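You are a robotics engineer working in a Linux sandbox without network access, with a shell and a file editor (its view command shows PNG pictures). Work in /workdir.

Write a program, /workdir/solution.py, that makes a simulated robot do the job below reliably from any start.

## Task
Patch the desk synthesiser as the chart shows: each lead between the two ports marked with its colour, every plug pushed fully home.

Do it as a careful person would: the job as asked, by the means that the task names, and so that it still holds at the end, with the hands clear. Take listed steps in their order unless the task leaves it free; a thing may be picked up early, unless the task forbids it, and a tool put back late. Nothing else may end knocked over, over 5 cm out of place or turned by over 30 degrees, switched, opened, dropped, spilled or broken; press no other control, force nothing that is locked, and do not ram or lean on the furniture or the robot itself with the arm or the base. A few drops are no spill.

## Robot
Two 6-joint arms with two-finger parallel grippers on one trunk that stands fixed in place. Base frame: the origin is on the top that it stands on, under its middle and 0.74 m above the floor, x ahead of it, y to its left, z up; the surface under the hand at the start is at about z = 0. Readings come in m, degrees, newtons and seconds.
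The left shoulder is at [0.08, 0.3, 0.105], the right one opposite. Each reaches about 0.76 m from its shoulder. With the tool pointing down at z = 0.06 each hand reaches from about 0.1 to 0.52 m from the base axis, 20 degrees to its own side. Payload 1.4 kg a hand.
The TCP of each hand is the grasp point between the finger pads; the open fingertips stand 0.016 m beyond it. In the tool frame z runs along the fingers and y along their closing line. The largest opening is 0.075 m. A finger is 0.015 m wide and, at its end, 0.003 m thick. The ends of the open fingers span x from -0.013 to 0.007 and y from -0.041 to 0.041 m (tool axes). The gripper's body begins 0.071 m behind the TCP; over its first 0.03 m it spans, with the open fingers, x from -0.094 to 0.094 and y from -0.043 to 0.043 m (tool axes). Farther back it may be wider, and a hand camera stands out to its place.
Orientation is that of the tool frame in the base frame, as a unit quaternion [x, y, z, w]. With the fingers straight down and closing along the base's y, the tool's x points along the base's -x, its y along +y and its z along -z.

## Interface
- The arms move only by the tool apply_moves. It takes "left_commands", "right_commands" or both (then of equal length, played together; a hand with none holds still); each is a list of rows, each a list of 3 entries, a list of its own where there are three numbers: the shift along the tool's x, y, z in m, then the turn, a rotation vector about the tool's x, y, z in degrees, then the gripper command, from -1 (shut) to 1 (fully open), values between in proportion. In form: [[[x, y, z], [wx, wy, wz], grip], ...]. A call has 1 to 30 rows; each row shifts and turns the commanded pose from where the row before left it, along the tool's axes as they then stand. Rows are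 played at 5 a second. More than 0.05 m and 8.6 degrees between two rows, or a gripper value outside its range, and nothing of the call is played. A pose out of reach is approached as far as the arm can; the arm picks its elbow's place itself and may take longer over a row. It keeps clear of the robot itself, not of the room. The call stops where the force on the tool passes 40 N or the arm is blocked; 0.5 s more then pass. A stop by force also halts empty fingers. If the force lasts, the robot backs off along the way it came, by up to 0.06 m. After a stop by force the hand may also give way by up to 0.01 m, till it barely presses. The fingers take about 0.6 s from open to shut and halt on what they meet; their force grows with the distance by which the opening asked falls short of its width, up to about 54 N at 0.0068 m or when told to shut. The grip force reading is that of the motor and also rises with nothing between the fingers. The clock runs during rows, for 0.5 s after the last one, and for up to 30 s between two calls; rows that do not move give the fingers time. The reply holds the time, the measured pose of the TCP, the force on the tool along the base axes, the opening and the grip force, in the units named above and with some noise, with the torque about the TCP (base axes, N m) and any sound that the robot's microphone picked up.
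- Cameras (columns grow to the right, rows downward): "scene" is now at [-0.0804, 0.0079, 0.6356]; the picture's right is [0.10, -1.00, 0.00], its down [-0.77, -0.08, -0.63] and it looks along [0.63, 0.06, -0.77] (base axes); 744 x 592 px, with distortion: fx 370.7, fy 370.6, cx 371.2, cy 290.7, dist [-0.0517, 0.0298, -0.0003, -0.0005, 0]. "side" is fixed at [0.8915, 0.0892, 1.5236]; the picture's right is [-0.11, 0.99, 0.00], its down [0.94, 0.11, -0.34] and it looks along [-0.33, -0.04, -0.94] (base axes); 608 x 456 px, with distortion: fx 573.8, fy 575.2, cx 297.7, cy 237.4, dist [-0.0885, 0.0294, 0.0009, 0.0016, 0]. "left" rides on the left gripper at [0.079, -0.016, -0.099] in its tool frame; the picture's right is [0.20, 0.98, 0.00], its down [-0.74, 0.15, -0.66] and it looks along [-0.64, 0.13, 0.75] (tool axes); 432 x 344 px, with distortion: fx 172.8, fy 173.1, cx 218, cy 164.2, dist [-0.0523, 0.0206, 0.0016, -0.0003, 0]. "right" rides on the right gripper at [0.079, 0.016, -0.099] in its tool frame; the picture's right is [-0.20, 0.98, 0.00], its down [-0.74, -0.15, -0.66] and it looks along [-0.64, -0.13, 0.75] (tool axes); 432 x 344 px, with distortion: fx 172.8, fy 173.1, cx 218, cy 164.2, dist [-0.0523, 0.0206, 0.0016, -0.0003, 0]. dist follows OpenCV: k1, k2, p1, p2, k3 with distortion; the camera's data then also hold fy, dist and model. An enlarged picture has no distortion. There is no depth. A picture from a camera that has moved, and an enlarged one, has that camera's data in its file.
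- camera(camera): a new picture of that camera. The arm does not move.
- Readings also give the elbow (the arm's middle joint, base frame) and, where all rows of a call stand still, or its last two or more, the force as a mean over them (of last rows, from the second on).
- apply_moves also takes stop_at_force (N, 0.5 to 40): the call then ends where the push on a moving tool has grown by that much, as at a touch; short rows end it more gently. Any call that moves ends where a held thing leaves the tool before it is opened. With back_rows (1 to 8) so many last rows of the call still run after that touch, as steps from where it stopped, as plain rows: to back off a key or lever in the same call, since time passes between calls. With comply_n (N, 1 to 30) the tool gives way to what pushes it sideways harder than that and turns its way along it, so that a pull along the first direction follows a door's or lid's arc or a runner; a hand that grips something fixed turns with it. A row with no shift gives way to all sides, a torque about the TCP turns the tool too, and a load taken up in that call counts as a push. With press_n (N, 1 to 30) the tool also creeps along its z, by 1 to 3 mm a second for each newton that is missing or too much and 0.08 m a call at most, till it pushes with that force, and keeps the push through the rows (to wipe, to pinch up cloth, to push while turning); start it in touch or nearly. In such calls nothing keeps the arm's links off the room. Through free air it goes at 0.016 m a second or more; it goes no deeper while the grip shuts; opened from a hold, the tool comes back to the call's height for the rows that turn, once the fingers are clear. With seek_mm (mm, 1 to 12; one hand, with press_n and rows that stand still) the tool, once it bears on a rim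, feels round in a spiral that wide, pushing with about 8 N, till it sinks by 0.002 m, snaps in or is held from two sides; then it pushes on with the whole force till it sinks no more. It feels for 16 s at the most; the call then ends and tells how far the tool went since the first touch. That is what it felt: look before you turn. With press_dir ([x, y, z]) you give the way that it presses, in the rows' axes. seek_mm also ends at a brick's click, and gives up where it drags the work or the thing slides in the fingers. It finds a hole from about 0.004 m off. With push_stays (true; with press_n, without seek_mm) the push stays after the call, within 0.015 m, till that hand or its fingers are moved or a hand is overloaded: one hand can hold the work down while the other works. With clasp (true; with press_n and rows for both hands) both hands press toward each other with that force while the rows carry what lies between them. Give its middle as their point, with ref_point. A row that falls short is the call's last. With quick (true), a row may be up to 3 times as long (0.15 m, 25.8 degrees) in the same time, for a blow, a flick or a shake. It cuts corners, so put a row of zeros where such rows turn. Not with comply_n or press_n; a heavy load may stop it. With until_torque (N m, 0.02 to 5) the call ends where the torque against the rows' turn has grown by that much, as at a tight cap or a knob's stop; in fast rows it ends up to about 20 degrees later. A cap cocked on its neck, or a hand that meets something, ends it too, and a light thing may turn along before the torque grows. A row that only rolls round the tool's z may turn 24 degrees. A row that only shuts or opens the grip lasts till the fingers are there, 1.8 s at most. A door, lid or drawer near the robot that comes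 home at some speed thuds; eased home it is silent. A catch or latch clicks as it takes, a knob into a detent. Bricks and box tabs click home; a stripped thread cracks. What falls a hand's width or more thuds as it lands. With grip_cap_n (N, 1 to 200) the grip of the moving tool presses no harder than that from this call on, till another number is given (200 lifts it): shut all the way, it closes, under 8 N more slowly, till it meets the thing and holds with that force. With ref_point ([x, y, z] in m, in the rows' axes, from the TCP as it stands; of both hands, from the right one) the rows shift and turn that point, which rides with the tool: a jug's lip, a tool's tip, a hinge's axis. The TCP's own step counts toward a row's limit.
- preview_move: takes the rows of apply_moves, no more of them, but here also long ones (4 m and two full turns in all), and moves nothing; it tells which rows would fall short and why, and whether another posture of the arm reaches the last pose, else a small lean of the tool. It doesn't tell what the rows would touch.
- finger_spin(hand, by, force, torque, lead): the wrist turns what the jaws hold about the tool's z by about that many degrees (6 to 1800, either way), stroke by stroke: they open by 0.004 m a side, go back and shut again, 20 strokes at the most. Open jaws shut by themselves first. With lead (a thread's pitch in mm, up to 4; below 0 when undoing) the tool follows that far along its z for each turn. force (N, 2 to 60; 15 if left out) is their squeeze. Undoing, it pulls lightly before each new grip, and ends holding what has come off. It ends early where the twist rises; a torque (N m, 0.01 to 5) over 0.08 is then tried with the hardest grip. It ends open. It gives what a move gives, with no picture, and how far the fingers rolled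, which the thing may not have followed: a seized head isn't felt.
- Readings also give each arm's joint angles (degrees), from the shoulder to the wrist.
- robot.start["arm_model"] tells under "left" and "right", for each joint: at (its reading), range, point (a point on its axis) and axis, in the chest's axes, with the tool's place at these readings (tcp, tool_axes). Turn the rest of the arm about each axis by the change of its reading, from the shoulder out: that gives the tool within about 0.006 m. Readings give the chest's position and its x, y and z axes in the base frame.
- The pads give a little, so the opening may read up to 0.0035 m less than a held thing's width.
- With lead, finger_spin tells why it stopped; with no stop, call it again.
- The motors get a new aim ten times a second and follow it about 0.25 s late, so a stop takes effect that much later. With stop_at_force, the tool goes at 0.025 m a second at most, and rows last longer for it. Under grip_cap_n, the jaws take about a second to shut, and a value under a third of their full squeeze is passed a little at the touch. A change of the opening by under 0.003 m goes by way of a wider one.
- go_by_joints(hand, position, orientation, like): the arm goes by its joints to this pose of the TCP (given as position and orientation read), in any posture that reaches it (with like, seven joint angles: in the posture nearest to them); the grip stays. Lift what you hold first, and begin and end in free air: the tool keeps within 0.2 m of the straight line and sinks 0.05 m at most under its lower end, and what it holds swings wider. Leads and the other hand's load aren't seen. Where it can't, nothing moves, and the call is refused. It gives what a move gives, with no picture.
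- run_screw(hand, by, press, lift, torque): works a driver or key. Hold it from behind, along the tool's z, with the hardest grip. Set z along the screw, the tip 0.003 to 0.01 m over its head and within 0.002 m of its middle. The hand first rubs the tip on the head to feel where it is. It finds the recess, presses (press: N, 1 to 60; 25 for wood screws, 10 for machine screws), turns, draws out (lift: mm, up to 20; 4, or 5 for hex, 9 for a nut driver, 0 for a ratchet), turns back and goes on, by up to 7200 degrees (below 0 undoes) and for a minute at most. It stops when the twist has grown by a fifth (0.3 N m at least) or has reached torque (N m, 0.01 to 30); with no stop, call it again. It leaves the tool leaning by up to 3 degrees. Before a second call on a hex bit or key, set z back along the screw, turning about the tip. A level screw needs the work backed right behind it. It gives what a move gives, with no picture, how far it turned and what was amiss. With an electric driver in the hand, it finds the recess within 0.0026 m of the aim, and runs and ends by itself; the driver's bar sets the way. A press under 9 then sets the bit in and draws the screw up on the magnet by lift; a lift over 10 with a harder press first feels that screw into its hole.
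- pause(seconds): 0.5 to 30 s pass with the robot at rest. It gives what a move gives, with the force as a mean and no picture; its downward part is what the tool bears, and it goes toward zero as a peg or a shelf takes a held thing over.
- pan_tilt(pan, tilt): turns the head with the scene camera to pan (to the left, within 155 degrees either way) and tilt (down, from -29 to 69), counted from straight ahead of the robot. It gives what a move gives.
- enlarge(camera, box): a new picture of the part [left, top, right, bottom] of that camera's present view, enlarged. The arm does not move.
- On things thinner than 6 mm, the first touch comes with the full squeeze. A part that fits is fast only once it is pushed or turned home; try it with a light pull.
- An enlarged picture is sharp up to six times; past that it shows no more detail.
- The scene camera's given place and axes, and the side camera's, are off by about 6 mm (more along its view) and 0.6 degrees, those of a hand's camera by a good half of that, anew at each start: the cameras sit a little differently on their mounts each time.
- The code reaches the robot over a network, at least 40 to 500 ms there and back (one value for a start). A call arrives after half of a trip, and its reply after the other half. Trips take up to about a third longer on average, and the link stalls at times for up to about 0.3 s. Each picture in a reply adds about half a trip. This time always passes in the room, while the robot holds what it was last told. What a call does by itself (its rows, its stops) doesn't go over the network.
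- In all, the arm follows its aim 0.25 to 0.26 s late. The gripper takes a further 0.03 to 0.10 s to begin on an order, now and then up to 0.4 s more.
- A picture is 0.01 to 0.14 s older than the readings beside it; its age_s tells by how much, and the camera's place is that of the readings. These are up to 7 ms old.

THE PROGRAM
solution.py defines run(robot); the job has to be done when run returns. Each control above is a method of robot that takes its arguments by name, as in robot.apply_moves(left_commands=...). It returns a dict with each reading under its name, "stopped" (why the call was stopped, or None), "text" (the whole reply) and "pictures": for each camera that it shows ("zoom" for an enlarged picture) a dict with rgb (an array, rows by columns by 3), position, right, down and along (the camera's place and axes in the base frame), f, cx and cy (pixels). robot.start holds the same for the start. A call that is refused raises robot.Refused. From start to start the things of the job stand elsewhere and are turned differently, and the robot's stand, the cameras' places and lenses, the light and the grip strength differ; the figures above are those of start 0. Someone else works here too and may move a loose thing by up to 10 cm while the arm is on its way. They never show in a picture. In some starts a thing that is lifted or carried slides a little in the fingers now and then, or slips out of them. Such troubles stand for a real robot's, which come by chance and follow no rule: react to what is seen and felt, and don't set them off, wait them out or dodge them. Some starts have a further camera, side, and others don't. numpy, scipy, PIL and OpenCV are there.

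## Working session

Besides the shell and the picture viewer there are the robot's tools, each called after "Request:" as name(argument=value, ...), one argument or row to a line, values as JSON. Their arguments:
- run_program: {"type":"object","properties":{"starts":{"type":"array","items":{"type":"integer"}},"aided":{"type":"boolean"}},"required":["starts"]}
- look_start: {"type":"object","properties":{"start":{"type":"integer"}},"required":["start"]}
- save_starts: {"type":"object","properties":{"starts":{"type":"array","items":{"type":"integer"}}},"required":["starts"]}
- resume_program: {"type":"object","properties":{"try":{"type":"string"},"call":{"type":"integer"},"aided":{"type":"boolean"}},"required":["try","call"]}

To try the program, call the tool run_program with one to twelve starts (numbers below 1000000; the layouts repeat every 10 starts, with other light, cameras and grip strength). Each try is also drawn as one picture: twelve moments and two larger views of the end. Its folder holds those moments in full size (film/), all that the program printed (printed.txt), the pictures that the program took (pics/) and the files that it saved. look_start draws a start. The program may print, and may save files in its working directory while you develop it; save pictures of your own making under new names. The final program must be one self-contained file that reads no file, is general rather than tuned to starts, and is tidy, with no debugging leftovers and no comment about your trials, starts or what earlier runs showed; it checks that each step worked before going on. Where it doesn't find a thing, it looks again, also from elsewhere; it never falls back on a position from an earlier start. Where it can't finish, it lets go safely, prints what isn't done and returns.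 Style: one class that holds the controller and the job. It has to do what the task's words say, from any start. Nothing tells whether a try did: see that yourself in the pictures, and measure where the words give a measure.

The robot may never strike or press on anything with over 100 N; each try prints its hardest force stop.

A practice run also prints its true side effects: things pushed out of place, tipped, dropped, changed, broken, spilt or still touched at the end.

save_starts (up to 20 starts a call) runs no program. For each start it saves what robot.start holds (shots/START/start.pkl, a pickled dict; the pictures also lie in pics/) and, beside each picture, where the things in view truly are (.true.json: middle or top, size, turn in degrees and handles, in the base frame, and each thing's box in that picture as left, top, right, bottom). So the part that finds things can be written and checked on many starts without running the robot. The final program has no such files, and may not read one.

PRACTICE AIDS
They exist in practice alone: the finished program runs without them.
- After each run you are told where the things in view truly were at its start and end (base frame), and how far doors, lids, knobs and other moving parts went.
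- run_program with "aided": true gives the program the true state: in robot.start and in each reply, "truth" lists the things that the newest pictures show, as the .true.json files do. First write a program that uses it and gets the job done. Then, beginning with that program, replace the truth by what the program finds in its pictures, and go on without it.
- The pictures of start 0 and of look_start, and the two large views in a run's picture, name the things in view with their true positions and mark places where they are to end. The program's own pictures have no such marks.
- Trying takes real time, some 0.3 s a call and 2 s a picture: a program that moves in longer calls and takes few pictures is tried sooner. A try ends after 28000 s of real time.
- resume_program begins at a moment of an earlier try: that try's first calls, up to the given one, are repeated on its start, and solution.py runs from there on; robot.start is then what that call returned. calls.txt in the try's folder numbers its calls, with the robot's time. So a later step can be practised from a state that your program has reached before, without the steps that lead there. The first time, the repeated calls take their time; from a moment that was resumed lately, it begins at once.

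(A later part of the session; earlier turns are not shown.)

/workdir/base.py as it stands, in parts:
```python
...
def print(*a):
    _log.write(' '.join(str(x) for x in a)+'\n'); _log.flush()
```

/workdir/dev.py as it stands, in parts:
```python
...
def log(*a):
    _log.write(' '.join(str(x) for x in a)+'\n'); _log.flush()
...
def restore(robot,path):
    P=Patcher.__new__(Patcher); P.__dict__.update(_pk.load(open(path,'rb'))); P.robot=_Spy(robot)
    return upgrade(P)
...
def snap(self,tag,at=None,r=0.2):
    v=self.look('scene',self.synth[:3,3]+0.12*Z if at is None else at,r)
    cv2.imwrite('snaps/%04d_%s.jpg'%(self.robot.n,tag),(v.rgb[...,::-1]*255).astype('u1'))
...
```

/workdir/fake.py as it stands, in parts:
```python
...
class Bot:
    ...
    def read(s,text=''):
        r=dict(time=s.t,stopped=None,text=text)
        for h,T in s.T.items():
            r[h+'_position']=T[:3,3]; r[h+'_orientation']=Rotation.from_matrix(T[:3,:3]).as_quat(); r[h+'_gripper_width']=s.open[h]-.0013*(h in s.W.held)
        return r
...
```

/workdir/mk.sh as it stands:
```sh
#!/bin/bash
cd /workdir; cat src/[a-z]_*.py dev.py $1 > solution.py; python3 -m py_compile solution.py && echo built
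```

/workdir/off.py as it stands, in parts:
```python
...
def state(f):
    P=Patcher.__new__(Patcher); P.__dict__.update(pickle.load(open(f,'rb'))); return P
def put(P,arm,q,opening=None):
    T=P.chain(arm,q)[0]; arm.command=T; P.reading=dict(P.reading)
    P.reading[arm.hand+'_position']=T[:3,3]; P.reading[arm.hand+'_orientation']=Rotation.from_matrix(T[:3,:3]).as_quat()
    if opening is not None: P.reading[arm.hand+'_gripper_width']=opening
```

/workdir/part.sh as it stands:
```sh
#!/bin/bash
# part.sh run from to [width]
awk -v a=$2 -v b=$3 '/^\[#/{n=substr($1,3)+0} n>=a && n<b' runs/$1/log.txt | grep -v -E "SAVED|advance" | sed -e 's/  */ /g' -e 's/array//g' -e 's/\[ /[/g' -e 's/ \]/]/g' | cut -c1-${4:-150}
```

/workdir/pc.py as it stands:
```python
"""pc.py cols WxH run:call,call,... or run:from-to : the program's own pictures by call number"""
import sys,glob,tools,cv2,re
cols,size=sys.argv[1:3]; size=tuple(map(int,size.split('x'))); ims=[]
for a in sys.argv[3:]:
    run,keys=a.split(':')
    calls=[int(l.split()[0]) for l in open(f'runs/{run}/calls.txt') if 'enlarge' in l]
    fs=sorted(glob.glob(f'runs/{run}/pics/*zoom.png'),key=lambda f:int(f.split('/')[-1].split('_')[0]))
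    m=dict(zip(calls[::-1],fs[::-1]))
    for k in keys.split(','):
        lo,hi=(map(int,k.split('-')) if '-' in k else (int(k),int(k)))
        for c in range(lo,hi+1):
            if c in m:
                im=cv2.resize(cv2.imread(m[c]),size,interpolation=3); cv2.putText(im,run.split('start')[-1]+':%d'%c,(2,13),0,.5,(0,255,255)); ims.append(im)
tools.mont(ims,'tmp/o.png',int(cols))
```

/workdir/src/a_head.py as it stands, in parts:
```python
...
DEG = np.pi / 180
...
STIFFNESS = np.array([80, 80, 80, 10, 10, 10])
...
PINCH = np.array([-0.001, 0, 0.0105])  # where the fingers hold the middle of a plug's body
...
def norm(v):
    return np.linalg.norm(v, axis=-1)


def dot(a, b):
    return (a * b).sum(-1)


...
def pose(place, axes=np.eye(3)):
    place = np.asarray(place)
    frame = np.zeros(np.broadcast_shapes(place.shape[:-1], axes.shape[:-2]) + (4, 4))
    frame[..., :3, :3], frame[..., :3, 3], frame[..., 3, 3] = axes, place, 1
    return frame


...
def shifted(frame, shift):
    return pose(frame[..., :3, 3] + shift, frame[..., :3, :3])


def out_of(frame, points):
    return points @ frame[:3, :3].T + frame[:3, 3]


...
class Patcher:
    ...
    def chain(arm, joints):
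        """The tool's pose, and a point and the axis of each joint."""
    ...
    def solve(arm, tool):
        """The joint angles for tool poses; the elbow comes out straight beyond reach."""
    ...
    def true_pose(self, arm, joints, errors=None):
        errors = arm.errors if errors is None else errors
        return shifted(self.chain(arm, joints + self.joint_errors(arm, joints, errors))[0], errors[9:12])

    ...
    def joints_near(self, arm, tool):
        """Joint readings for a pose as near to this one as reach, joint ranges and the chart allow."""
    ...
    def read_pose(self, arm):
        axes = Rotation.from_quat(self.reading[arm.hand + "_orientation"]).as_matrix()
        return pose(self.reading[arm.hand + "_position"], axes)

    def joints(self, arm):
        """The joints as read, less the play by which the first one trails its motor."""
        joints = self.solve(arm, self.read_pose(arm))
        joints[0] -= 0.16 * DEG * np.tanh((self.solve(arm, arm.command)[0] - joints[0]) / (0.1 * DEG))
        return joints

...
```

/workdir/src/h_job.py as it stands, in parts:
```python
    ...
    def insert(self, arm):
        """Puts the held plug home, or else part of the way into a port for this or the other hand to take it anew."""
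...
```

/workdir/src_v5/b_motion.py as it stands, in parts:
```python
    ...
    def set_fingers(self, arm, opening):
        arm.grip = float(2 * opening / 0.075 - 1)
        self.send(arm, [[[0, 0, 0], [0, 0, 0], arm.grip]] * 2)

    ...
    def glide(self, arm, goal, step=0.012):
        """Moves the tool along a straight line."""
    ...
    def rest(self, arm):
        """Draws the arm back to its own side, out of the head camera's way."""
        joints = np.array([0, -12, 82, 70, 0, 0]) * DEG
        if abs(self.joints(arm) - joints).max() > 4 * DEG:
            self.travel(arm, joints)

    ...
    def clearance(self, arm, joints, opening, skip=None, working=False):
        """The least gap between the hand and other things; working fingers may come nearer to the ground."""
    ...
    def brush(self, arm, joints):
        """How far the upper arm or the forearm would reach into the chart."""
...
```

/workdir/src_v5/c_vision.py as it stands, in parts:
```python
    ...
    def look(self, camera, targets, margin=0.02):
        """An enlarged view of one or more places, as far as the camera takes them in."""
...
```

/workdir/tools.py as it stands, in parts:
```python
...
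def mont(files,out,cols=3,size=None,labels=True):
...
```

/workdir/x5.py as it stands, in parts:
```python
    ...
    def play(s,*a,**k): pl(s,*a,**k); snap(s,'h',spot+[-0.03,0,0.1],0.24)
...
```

View /workdir/tmp/o.png

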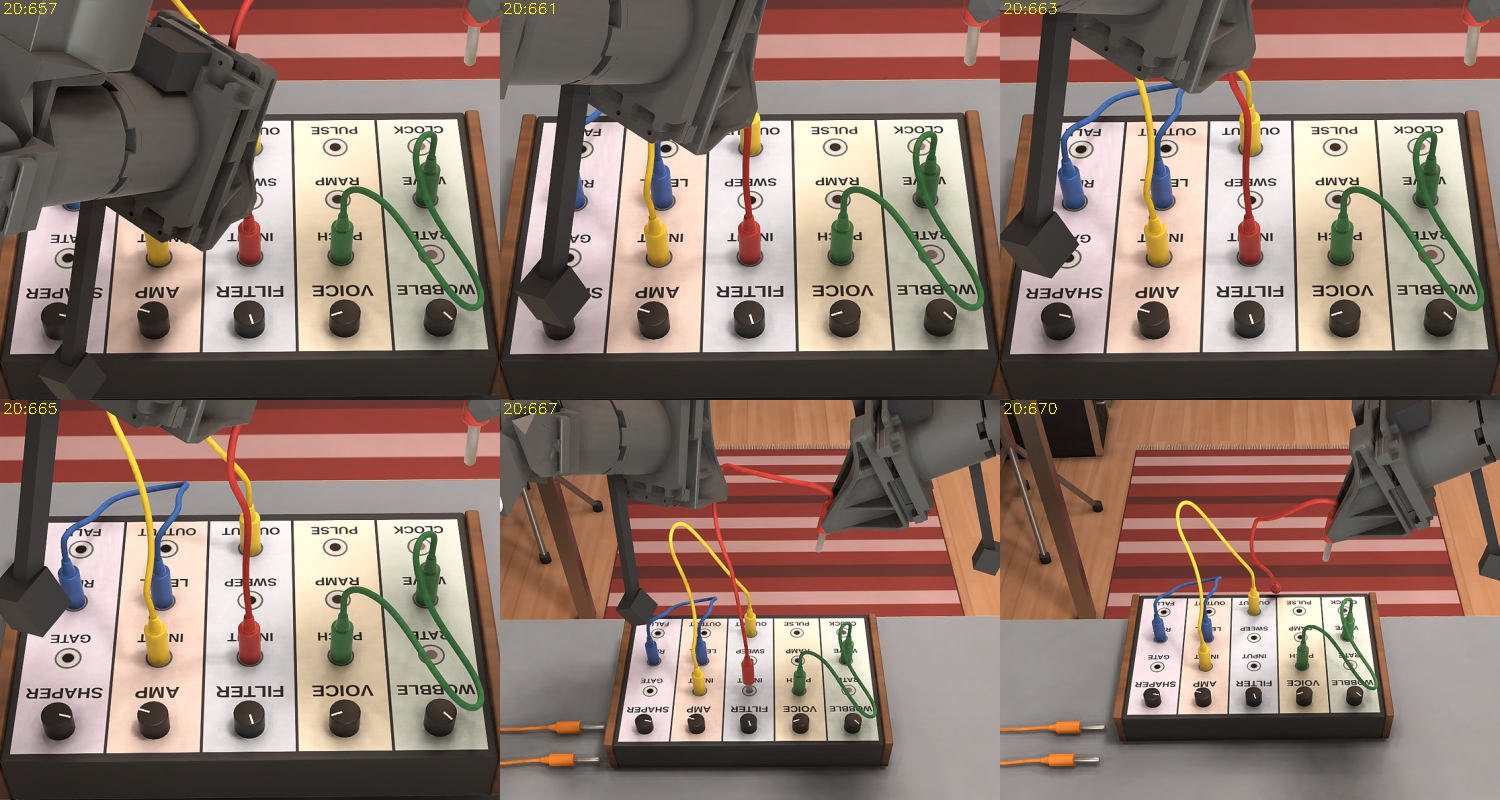

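```bash
cd /workdir && cat > tmp/v.py <<'E'
import cv2,glob,numpy as np
a=cv2.imread('runs/032_start20/snaps/0667_setback.jpg')[0:300,150:600]
b=cv2.imread('runs/032_start20/snaps/0645_enter.jpg')[100:400,150:600]
cv2.imwrite('tmp/o.png',cv2.resize(np.hstack([b,a]),None,fx=1.8,fy=1.8,interpolation=cv2.INTER_CUBIC))
E
python3 tmp/v.py; ./part.sh 032_start20 620 645 170 | grep -v "steer\|reg \|fit"
```

```text
[#623 t865 r1986] line_up
[#623 t865 r1986] hover right [0.4124 -0.0792 0.2195]
[#624 t870 r1999] hover right [0.4168 -0.0979 0.0412]
[#625 t871 r2002] hover left [0.412 0.0215 0.055]
[#626 t872 r2005] insert left
 held [-2.5 -0.4 12.2] slant 56.9 skew 0.4 True q [-22. 19. 51. 81. -54. 49.]
[#628 t872 r2009] enter left 6
 glide 629 l z 248 lag [-0.1 -0.5 -0.4 0.2 0.2 -0.2] F [1.6, -1.8, 1.5] held
 glide 631 l z 125 lag [0. 0.1 0.4 -0.5 0. -0.2] F [-2.4, 1.4, 1.3] held
 held [-2.6 -0.1 13.3] slant 57.1 skew 0.1 ('miss', ([0.4, -0.6, 19.8])) True q [-37. -2. 109. 16. -5. -2.]
 held [-2.8 -0.3 13.1] slant 56.8 skew 0.7 ('miss', ([0.5, 0.2, 8.5])) True q [-38. -1. 111. 13. -5. -3.]
 dip True
 held [-2.7 -0.2 13.2] slant 57.2 skew 0.6 ('miss', ([0.2, -0.1, -8.6])) True q [-37. 1. 113. 10. -5. -3.]
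```

View /workdir/tmp/o.png

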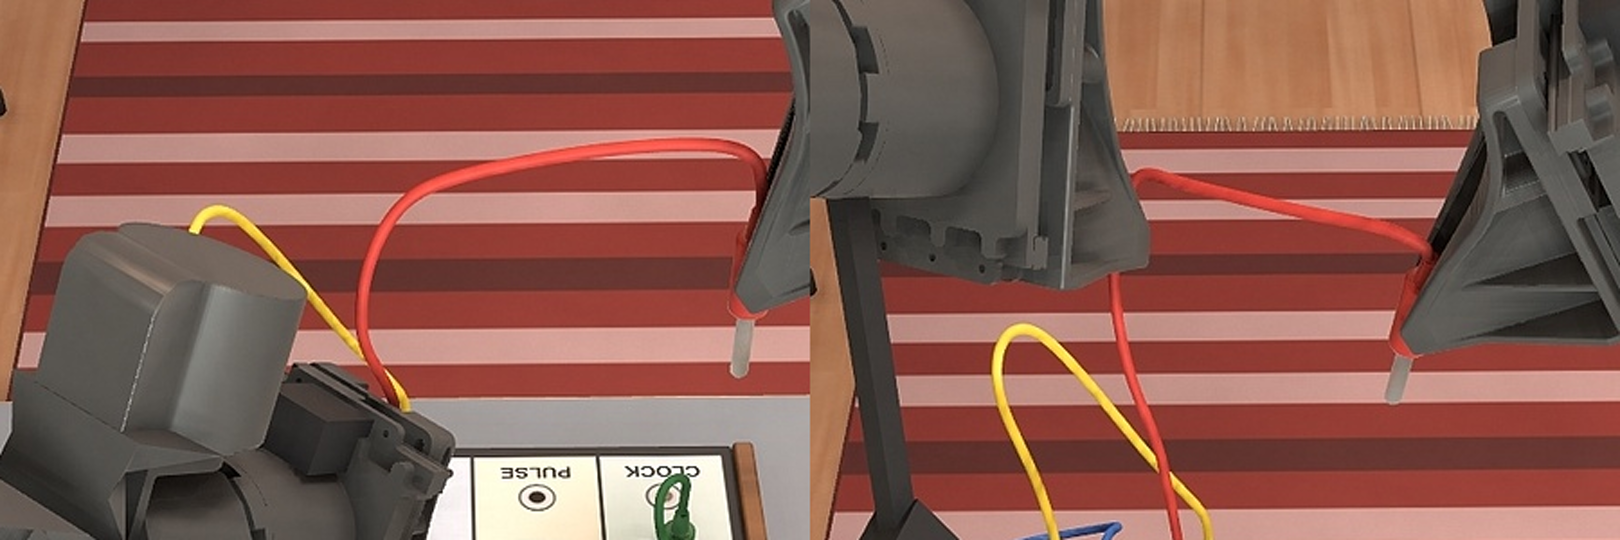

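```bash
cd /workdir && cat off.py | head -30; cat > tmp/b.py <<'E'
import sys; sys.path.insert(0,'/workdir')
from off import *
import re,glob
rows=[]
for d in sorted(glob.glob('runs/032_*')):
    P=state(d+'/state_prep.pkl'); L=open(d+'/log.txt').read().split('\n'); q=None
    for i,l in enumerate(L):
        m=re.search(r'held .* slant ([\d.-]+).* q \[(.*)\]',l)
        if m: q=np.array(m[2].split(),float)*DEG; sl=m[1]
        m=re.match(r'\[#(\d+).*\] enter (\w+) (\d+)',l)
        if m: port=m[3]; fresh=True
        m=re.match(r'\[#(\d+).*\] push (\w+)',l)
        if m and fresh:
            fresh=False
            arm=P.arms[m[2]]; F=0; res='-'
            for k in L[i+1:i+20]:
                b=re.match(r'\s+bear \d+ ([\d.]+)',k)
                if 'blocked' in k: res='BLOCK'; F+=2; break
                if 'snap' in k: res='snap'
                if b:
                    if float(b[1])==0: break
                    F=float(b[1])
            tool,points,axes=P.chain(arm,q); tq=dot(np.cross(out_of(tool,PINCH+[.01,0,.01])-points,-F*Z),axes)
            t2=P.chain(arm,q+tq/STIFFNESS)[0]
            rows.append((norm(t2[:3,3]-tool[:3,3])*1000,Rotation.from_matrix(t2[:3,:3].T@tool[:3,:3]).magnitude()/DEG,d[-2:],m[1],m[2][0]+port,sl,F,res))
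rows.sort(key=lambda r:-r[0])
for r in rows[:40]: print('%.0f %.1f'%r[:2],*r[2:])
import collections
print(collections.Counter((r[6]) for r in rows if r[7]=='snap'))
E
python3 tmp/b.py
```

```text
"""offline helpers"""
import numpy as np, cv2, pickle, glob, json, time, os, tools
np.set_printoptions(precision=4,suppress=True,linewidth=170)
exec(''.join(open(f).read() for f in sorted(glob.glob('/workdir/src/[a-z]_*.py'))))
class Fake:
    def __init__(s,st): s.start=pickle.load(open(f'/workdir/shots/{st}/start.pkl','rb'))
def mkview(P,cam,p,frame=None,hands=()):
    return SimpleNamespace(camera=cam,frame=P.camera_pose(p) if frame is None else frame,rgb=p['rgb'].astype('f4')/255,f=p['f'],centre=np.array([p['cx'],p['cy']]),layers={},hands=list(hands))
def draw(P,v,fits,size=300,half=0.05,at=None):
    c=project(v,fits[0].point if at is None else at); r=half*v.f/max(into(v.frame,fits[0].point if at is None else at)[2],.03); k=size/2/r
    M=np.array([[k,0,size/2-k*c[0]],[0,k,size/2-k*c[1]]])
    im=cv2.warpAffine((v.rgb[...,::-1]*255).astype('u1'),M,(size,size),flags=2)
    for f in fits:
        pl,_,_=P.outline(f.point,f.axis,v.frame[:3,3])
        for u,h in zip(project(v,pl),P.hidden(v,pl)):
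            cv2.circle(im,tuple(np.clip((M@[*u,1]*16),-1e6,1e6).astype(int)),16,(255,255,0) if h else (255,0,255),-1,16,4)
    if fits and hasattr(fits[0],'body'): cv2.putText(im,'%.2f %.2f'%(fits[0].body,fits[0].shaft),(2,14),0,.5,(0,255,255))
    return im
_pics={}
def picture(run,v):
    if run not in _pics:
        _pics[run]=[(f[:-5]+'.png',json.load(open(f))) for f in sorted(glob.glob(run+'/pics/*zoom.json'))]
    c=[f for f,j in _pics[run] if abs(j['f']-v.f)<.06 and abs(j['cx']-v.centre[0])<.06 and abs(j['cy']-v.centre[1])<.06]
    if len(c)>1 and hasattr(v,'sig'): c=[f for f in c if abs(int(cv2.imread(f).astype(int).sum())-v.sig)<50] or c
    return cv2.imread(c[-1])[...,::-1].astype('f4')/255
def load(f):
    kind,vs,args,truth,state=pickle.load(open(f,'rb')); P=Patcher.__new__(Patcher); P.__dict__.update(state)
    for v in vs: v.rgb=picture(f.split('/fits/')[0],v); v.layers={}
    return P,kind,vs,args,truth
def state(f):
133 26.7 22 795 r7 46.0 22.0 -
126 23.4 21 767 l8 44.2 15.0 BLOCK
126 27.2 20 390 r1 60.6 22.0 snap
125 23.7 23 298 l3 58.3 13.0 BLOCK
125 23.7 27 289 l3 57.9 13.0 BLOCK
124 23.5 22 296 l3 58.5 13.0 snap
121 23.7 23 851 r7 45.8 19.0 BLOCK
121 23.3 23 662 l6 59.1 13.0 BLOCK
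121 22.9 28 343 l3 58.1 13.0 BLOCK
121 24.8 24 909 l14 65.1 22.0 -
119 23.0 27 641 l6 57.7 13.0 BLOCK
119 24.9 23 894 l14 38.7 22.0 -
117 26.2 23 1094 l12 47.4 22.0 snap
117 22.2 21 480 l3 48.3 15.0 snap
116 22.5 28 606 l6 58.2 13.0 BLOCK
111 22.6 25 207 l13 49.3 17.0 snap
110 22.8 27 1073 l14 36.6 22.0 snap
109 21.0 21 523 r1 63.2 15.0 snap
109 19.9 21 1347 l8 45.8 13.0 snap
107 20.1 28 466 r8 49.4 13.0 snap
106 19.9 20 501 r8 49.7 13.0 snap
104 20.5 23 1140 r2 55.6 19.0 snap
104 19.6 29 313 l3 58.6 11.0 BLOCK
103 19.4 24 282 l3 58.8 11.0 snap
103 19.5 20 324 l3 61.0 11.0 snap
102 19.5 22 583 l6 58.8 11.0 snap
101 19.5 29 635 l6 58.6 11.0 BLOCK
98 18.8 24 620 l6 57.8 11.0 BLOCK
97 21.0 29 368 r1 57.9 17.0 snap
97 18.1 22 157 r10 45.8 13.0 snap
96 19.6 24 1055 r2 55.4 17.0 snap
95 18.8 22 641 r5 52.2 15.0 snap
95 18.2 24 137 r10 46.0 13.0 snap
95 17.9 27 154 r10 45.9 13.0 snap
94 18.3 20 645 l6 57.2 11.0 snap
94 18.1 26 728 l6 58.0 11.0 BLOCK
94 17.6 26 154 r10 46.1 13.0 snap
92 18.2 24 859 r7 40.0 15.0 snap
91 16.9 26 507 r8 50.2 11.0 snap
90 17.0 22 436 r8 50.0 13.0 snap
Counter({13.0: 42, 11.0: 21, 15.0: 11, 17.0: 4, 22.0: 3, 19.0: 1, 9.0: 1})
```

```bash
cd /workdir && ./part.sh 032_start25 88 146 170 | grep -v "steer\|reg \|fit\|hanging"; python3 pc.py 4 400x320 032_start25:106-120 032_start21:124-139; ls runs/032_start25/snaps | head -12| tr '\n' ' '
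```

```text
[#88 t242 r377] hover left [0.4102 -0.0213 0.0448]
[#89 t243 r381] insert right
 held [-2.1 -0.5 12.] slant 58.1 skew -0.2 True q [6. 10. 62. 87. 54. -63.]
[#91 t243 r387] enter right 3
 glide 92 r z 253 lag [0.4 -0.5 0.5 -0.6 -0.4 0.4] F [3.0, -2.6, 2.5] held
 glide 94 r z 127 lag [0.3 0.6 0. -0.3 -0.4 0.2] F [1.1, -1.8, 2.1] held
 held [-1.2 -0.5 10.2] slant 58.4 skew 0.6 ('miss', ([-1.5, -4.1, 23.2])) True q [7. 3. 99. 48. 53. -55.]
 held [-1.1 -0.6 10.] slant 57.9 skew 0.7 ('miss', ([0.9, 0.4, 8.8])) True q [7. 5. 102. 44. 52. -55.]
 dip True
 held [-1.3 -0.2 10.] slant 58.1 skew -0.0 ('miss', ([0.1, 0.2, -8.1])) True q [8. 6. 104. 40. 51. -55.]
[#107 t260 r431] push right [0.4074 -0.1379 0.0546]
 bear 108 1 tip [407. -137.5 -9.6] F [0.6, 0.5, 1.1]
 bear 109 2 tip [407.3 -138.1 -10.7] F [-0.7, -0.1, 1.5]
 bear 110 3.5 tip [407.6 -139.1 -12.2] F [0.5, 0.4, 5.2]
 bear 111 5 tip [406.8 -138.5 -15.3] F [0.3, 1.0, 3.6]
 bear 112 7 tip [407.5 -139.7 -20.2] F [1.9, -0.5, 7.3]
 bear 113 0 tip [407.1 -137.4 -18.9] F [0.3, -0.3, -0.9]
[#113 t271 r448] regrip right
[#113 t271 r448] let_go right
 fingers 114 (np.float64(0.024),) 0.024 0.1
 glide 115 r z 116 lag [-0.3 -0.4 -0.5 0.4 0.7 -0.6] F [1.1, 1.6, -2.1] free
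[#115 t274 r452] rise right
 glide 116 r z 273 lag [-0.2 0.6 -0.6 0.3 0.4 -0.1] F [-4.3, 0.7, -3.1] free
 travel 117 right [0. -12. 82. 70. 0. 0.] span 0.000 open 0.024
 gauge 119 blue 3 False h -2.0 sc 0.00 [([0.52, -0.135, 0.063], 82)]
[#119 t283 r471] hang left [0.4 -0.03 0.25]
[#121 t297 r499] catch right blue@None ax [-0. -0. -1.] port None [0.4 -0.03 0.25]
 travel 122 right [-0. 1. 68. 84. 67. -88.] span 0.000 open 0.0704
 seek [124, 125] True [23. -28. -4.] [0. 0. -1.] [([0.419, -0.058, 0.252], 4)]
 glide 126 r z 270 lag [0.4 0.6 0.2 -0.5 -0.4 0.3] F [-1.2, -0.5, 0.4] free
 glide 129 r z 269 lag [0.2 0.6 -0.4 0.3 -0.4 0.2] F [-7.1, -0.9, -5.0] free
 fingers 133 (0,) 0.0128 59.9
 held [0.1 -0.5 11.1] slant 58.1 skew 0.3 True q [18. 23. 42. 90. 55. -61.]
[#136 t323 r553] line_up
[#136 t323 r553] hover left [0.4212 0.0631 0.216]
[#137 t329 r564] hover right [0.4079 -0.1392 0.055]
[#138 t332 r569] hover left [0.4071 -0.0208 0.0435]
[#139 t334 r573] insert right
 held [0.1 -0.4 11.] slant 58.2 skew 0.0 True q [7. 9. 63. 86. 54. -63.]
[#141 t334 r577] enter right 3
 glide 142 r z 252 lag [-0.2 -0.3 -0.2 -0.2 0.3 0.1] F [-0.2, 0.3, -0.5] held
[#145 t337 r592] MOVED [76. 9.] 21.9
 glide 147 r z 125 lag [-0.2 0.4 0. -1.1 0.8 -0.4] F [-1.8, 1.6, 0.2] held
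 held [1.3 -0.1 8.2] slant 57.5 skew -0.1 ('miss', ([-5.4, -3. , 20.4])) True q [5. 30. 63. 67. 55. -66.]
 held [1.3 -0.3 8.2] slant 57.8 skew 0.2 ('miss', ([0.4, -2.2, 5.1])) True q [5. 31. 65. 64. 55. -67.]
 bear 163 -1.5 tip [513.4 -143.8 6.] F [-1.7, 0.4, 0.0]
 dip False
 dip True
 held [1.2 -0.4 8.3] slant 57.9 skew 0.3 ('miss', ([-0.3, 0.2, -5.])) True q [5. 31. 67. 61. 55. -66.]
0084_catch.jpg 0107_enter.jpg 0118_let_go.jpg 0134_catch.jpg 0146_moved.jpg 0173_enter.jpg 0183_let_go.jpg 0207_enter.jpg 0232_let_go.jpg 0330_setback.jpg 0333_let_go.jpg 0354_enter.jpg 
```

View /workdir/tmp/o.png

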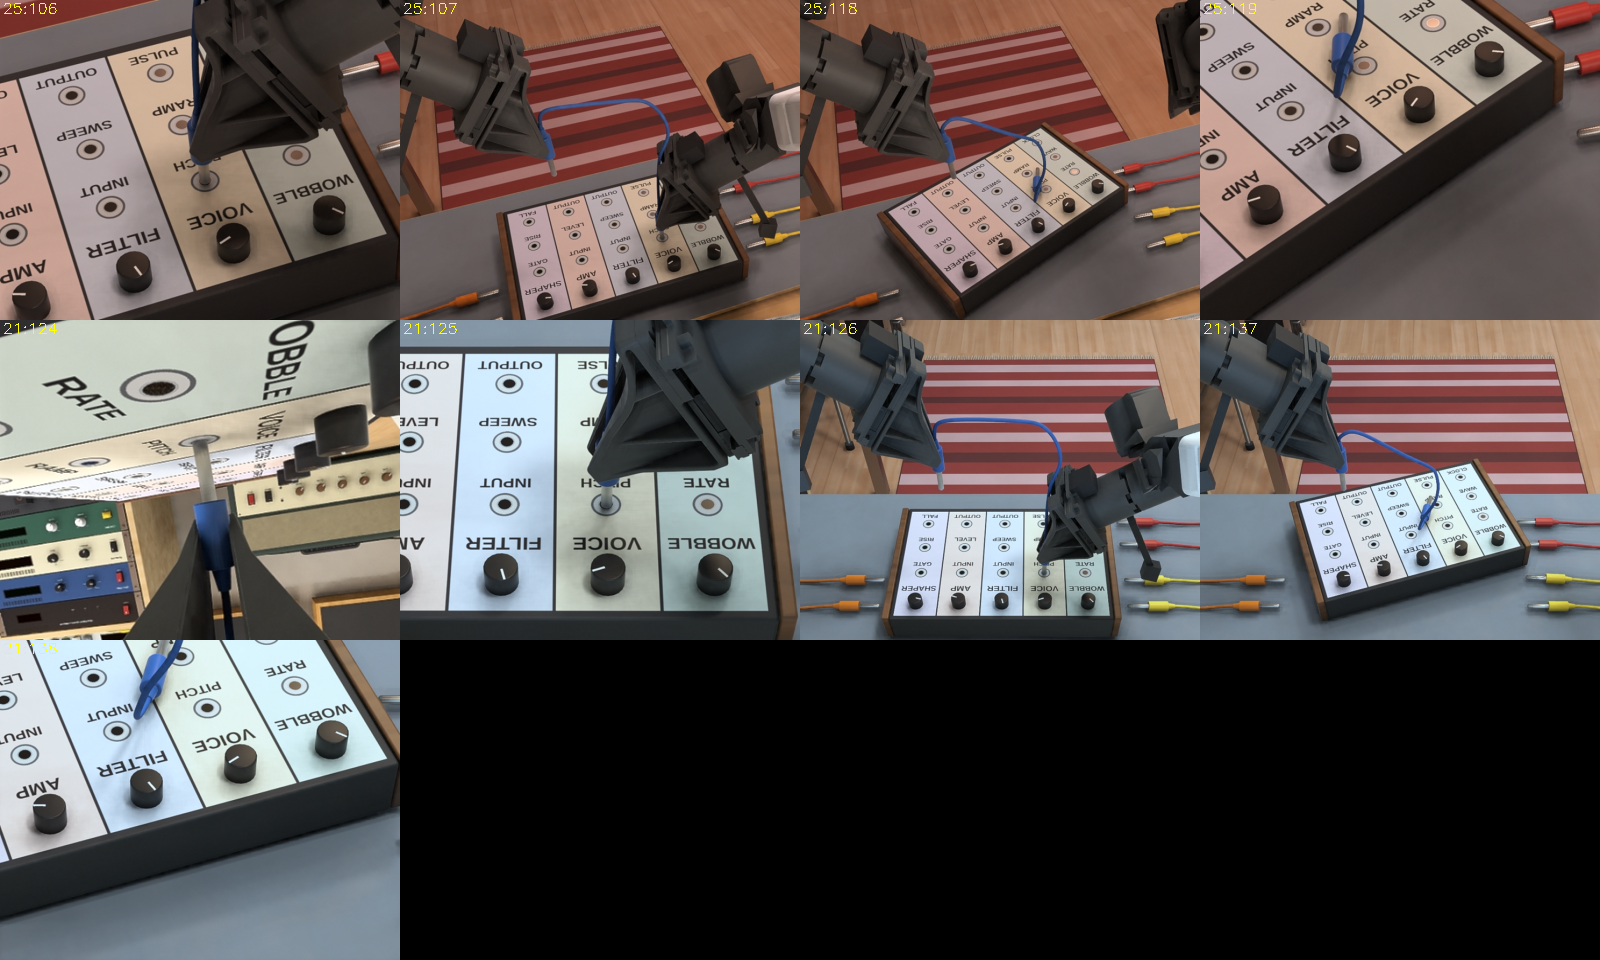

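```bash
cd /workdir && ls runs/032_start25/*.pkl | head -5; cat x5.py; cat > x8.py <<'E'
def run(robot):
  try:
    P=restore(robot,'/workdir/runs/032_start25/state_86.pkl'); P.reading=robot.start
    R,L=P.arms['right'],P.arms['left']
    for a in (R,L):
        a.command=P.read_pose(a)
    log(robot.start['text'])
    k=[0]
    def pics():
        k[0]+=1
        at=P.tool(R)[:3,3]
        snap(P,'a%d'%k[0],(at+P.synth[:3,3])/2+0.03*Z,0.17)
        snap(P,'z%d'%k[0],at+0.03*Z,0.07)
        if 'side' in P.lenses:
            p=robot.enlarge(camera='side',box=[190,150,370,285])['pictures']['zoom']; cv2.imwrite('snaps/%04d_s%d.jpg'%(P.robot.n,k[0]),p['rgb'][...,::-1])
        p=robot.camera(camera='right')['pictures']['right']; cv2.imwrite('snaps/%04d_h%d.jpg'%(P.robot.n,k[0]),p['rgb'][...,::-1])
        v=P.look('left',at+0.04*Z,0.08); cv2.imwrite('snaps/%04d_o%d.jpg'%(P.robot.n,k[0]),(v.rgb[...,::-1]*255).astype('u1'))
    R.held=None
    pics()
    P.set_fingers(R,0.024); pics()
    tool=P.tool(R)
    P.glide(R, shifted(tool, 0.03 * Z - 0.015 * tool[:3, 2])); pics()
    for z in (0.15,0.19,0.23,0.265):
        P.glide(R, shifted(tool, (z - tool[2, 3]) * Z - 0.015 * tool[:3, 2]),0.02); pics()
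    q0=P.joints(R); q1=np.array([0, -12, 82, 70, 0, 0]) * DEG
    for s in (.25,.5,.75,1):
        P.play(R,[q0+s*(q1-q0)],0.04); pics(); log(P.tool(R)[:3,3],P.reading['right_ft_force'])
  except Exception: log(_tb.format_exc())
E
./mk.sh x8.py
```

```text
runs/032_start25/state_1010.pkl
runs/032_start25/state_119.pkl
runs/032_start25/state_136.pkl
runs/032_start25/state_184.pkl
runs/032_start25/state_233.pkl
def run(robot):
  try:
    P=restore(robot,'/workdir/runs/028_start0/state_239.pkl'); _fails[1]=3
    spot=P.meeting_spot()
    ho=Patcher.hand_over; pl=Patcher.play
    def play(s,*a,**k): pl(s,*a,**k); snap(s,'h',spot+[-0.03,0,0.1],0.24)
    Patcher.play=play
    ends=[p for p in P.plugs if p.colour=='white']
    P.advance(ends); Patcher.play=pl
    snapping('catch','enter','let_go','regrip','lift','line_up')
    P.patch('white')
  except Exception: log(_tb.format_exc())
built
```

Request:
resume_program(
  try="032_start25",
  call=113,
  aided=true,
)

```text
start 25: the program ran to its end; ended at 314 s after 65 calls; force stops 0; side effects: dm lead blue b is still touched; picture: runs/033_start25/film.png
truly, at the start (base frame, m): green synthesiser lead middle [0.14, -0.508, 0.003]; green patch plug middle [0.247, -0.541, 0.007], turned 37.0 degrees; green patch plug middle [0.223, -0.583, 0.007], turned -95.0 degrees; red synthesiser lead middle [0.518, -0.401, 0.012]; red patch plug middle [0.494, -0.292, 0.016], turned 155.0 degrees; red patch plug middle [0.542, -0.292, 0.016], turned 25.0 degrees; yellow synthesiser lead middle [0.398, -0.401, 0.012]; yellow patch plug middle [0.374, -0.292, 0.016], turned 148.0 degrees; yellow patch plug middle [0.422, -0.292, 0.016], turned 32.0 degrees; blue synthesiser lead middle [0.518,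 0.241, 0.012]; blue patch plug middle [0.542, 0.132, 0.016], turned -24.0 degrees; blue patch plug middle [0.494, 0.132, 0.016], turned -149.0 degrees; white synthesiser lead middle [0.306, 0.388, 0.003]; white patch plug middle [0.416, 0.404, 0.007], turned 63.0 degrees; white patch plug middle [0.413, 0.356, 0.007], turned -70.0 degrees; orange synthesiser lead middle [0.398, 0.241, 0.012]
truly, at the end (base frame, m): green synthesiser lead middle [0.14, -0.508, 0.003]; green patch plug middle [0.247, -0.541, 0.007], turned 37.0 degrees; green patch plug middle [0.223, -0.583, 0.007], turned -95.0 degrees; red synthesiser lead middle [0.518, -0.401, 0.012]; red patch plug middle [0.494, -0.292, 0.016], turned 155.0 degrees; red patch plug middle [0.542, -0.292, 0.016], turned 25.0 degrees; yellow synthesiser lead middle [0.398, -0.401, 0.012]; yellow patch plug middle [0.374, -0.292, 0.016], turned 148.0 degrees; yellow patch plug middle [0.422, -0.292, 0.016], turned 32.0 degrees; blue synthesiser lead middle [0.401, -0.111, 0.232]; blue patch plug middle [0.403, -0.138, 0.07], turned -43.0 degrees; blue patch plug middle [0.408, -0.019, 0.241], turned -95.0 degrees; white synthesiser lead middle [0.306, 0.388, 0.003]; white patch plug middle [0.416, 0.404, 0.007], turned 63.0 degrees; white patch plug middle [0.413, 0.356, 0.007], turned -70.0 degrees; orange synthesiser lead middle [0.398, 0.241, 0.012]
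```

```bash
cd /workdir; tail -22 runs/033_start25/log.txt | cut -c1-150; cat > tmp/v.py <<'E'
import cv2,glob,sys
sys.path.insert(0,'.'); import tools
ims=[]
for t in 'ao':
  for k in (1,2,3,4,5,6,7,8,9,10):
    f=glob.glob(f'runs/033_start25/snaps/*_{t}{k}.jpg')[0]; ims.append(cv2.resize(cv2.imread(f),(340,270),interpolation=3))
tools.mont(ims,'tmp/o.png',5)
E
python3 tmp/v.py
```

```text
right_position: [0.4051, -0.1444, 0.0806]
right_orientation: [-0.545, 0.689, 0.292, 0.377]
right_ft_force: [-0.4, -0.6, 0.5]
right_moment: [0.08, -0.02, 0.06]
right_gripper_width: 0.0126
right_grasp_force: 59.9
right_joint angles: [7.8, 6.5, 0.0, 119.4, 24.5, 38.8, -54.5]
right_elbow: [0.1071, -0.2946, 0.365]
right joints allow a turn about the tool's z of: [180.0, -60.0]
chest position: [0.0001, -0.0001, 0.1052]
chest axes: [[1.0, 0.0, 0.0], [0.0, 1.0, 0.0], [0.0, 0.0, 1.0]]
head pan, tilt: [-19.9, 50.1]
      fingers 4 (0.024,) 0.0237 0.2
        glide 8 r z 115 lag [-0.3 -0.4 -0.6  0.3  0.9 -0.4] F [-0.3, 1.9, -2.4] free
        glide 12 r z 151 lag [-0.3 -0.2 -0.9  0.8  0.9 -0.5] F [3.5, 0.3, -0.3] free
        glide 16 r z 193 lag [-0.2 -0.1 -0.6  0.4  0.8 -0.5] F [-1.6, 1.6, -2.9] free
        glide 20 r z 237 lag [-0.2  0.3 -0.2 -0.   0.9 -0.4] F [-3.7, 1.8, -3.6] free
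        glide 24 r z 271 lag [-0.4  0.3 -0.5  0.5  0.8 -0.3] F [-5.3, 1.3, -4.9] free
[ 0.3979 -0.1904  0.2571] [5.0, -1.3, 3.9]
[ 0.3958 -0.2273  0.2486] [5.1, 0.4, 3.6]
[ 0.3911 -0.2635  0.2442] [-0.7, -0.1, -0.1]
[ 0.3849 -0.3     0.2443] [1.9, 1.3, -0.4]
```

View /workdir/tmp/o.png

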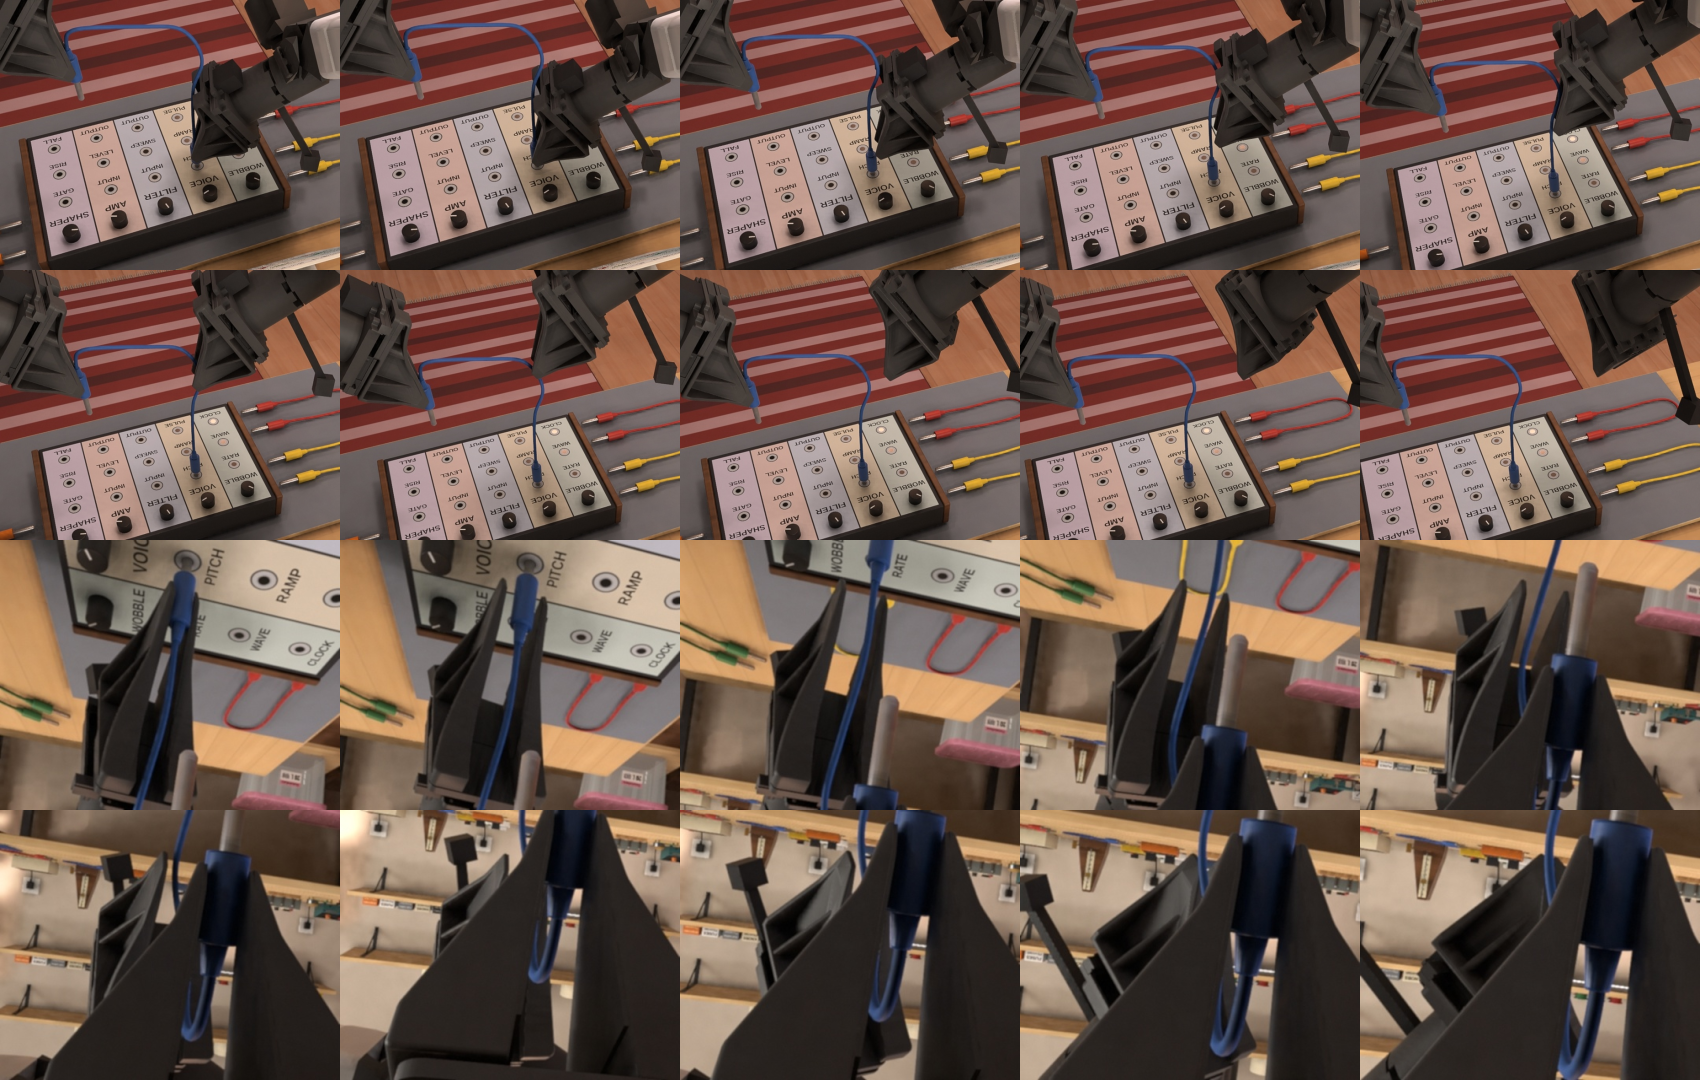

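```bash
cd /workdir && cat > tmp/b.py <<'E'
import sys; sys.path.insert(0,'/workdir')
from off import *
import re,glob
P=state('runs/032_start25/state_119.pkl')
R=P.arms['right']; L=P.arms['left']
T0=pose([0.4051, -0.1444, 0.0806],Rotation.from_quat([-0.545, 0.689, 0.292, 0.377]).as_matrix())
tool=P.true_pose(R,P.solve(R,T0))
q=P.joints_near(R,shifted(tool,(0.265-tool[2,3])*Z-0.015*tool[:3,2]))
put(P,R,q); print(q/DEG,P.brush(R,q))
def play(arm,path,*a): print((P.true_pose(arm,np.array(path))[::3,:3,3]*1000).round().T)
P.play=play
for i in range(4): P.rest(R)
goal=np.array([0, -12, 82, 70, 0, 0]) * DEG
line=np.linspace(q,goal,11); print(P.clearance(R,line,0.024),P.brush(R,line))
E
python3 tmp/b.py
```

```text
[  5.7544   5.9799  62.0304  84.5539  52.2344 -57.2532] 0.0
[[ 404.  434.  487.  536.  553.  537.  506.  459.  416.  391.]
 [-159. -155. -144. -119.  -89. -104. -166. -229. -273. -297.]
 [ 272.  258.  243.  271.  351.  383.  329.  271.  248.  244.]]
[[ 404.  436.  481.  522.  564.  585.  584.  539.  464.  400.]
 [-159. -161. -174. -198. -227. -253. -266. -275. -287. -299.]
 [ 275.  309.  375.  403.  335.  274.  303.  316.  278.  249.]]
[[ 404.  442.  507.  552.  551.  558.  589.  560.  473.  401.]
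 [-159. -163. -183. -239. -320. -357. -326. -295. -295. -301.]
 [ 274.  283.  305.  330.  342.  342.  331.  301.  267.  247.]]
[[ 406.  463.  540.  572.  558.  461.  399.  394.  391.  387.]
 [-158. -153. -154. -191. -267. -314. -317. -311. -305. -302.]
 [ 274.  299.  366.  409.  352.  272.  261.  264.  255.  246.]]
[0.1089 0.1222 0.1204 0.1065 0.0935 0.0818 0.0716 0.0634 0.0575 0.054  0.053 ] [0. 0. 0. 0. 0. 0. 0. 0. 0. 0. 0.]
```

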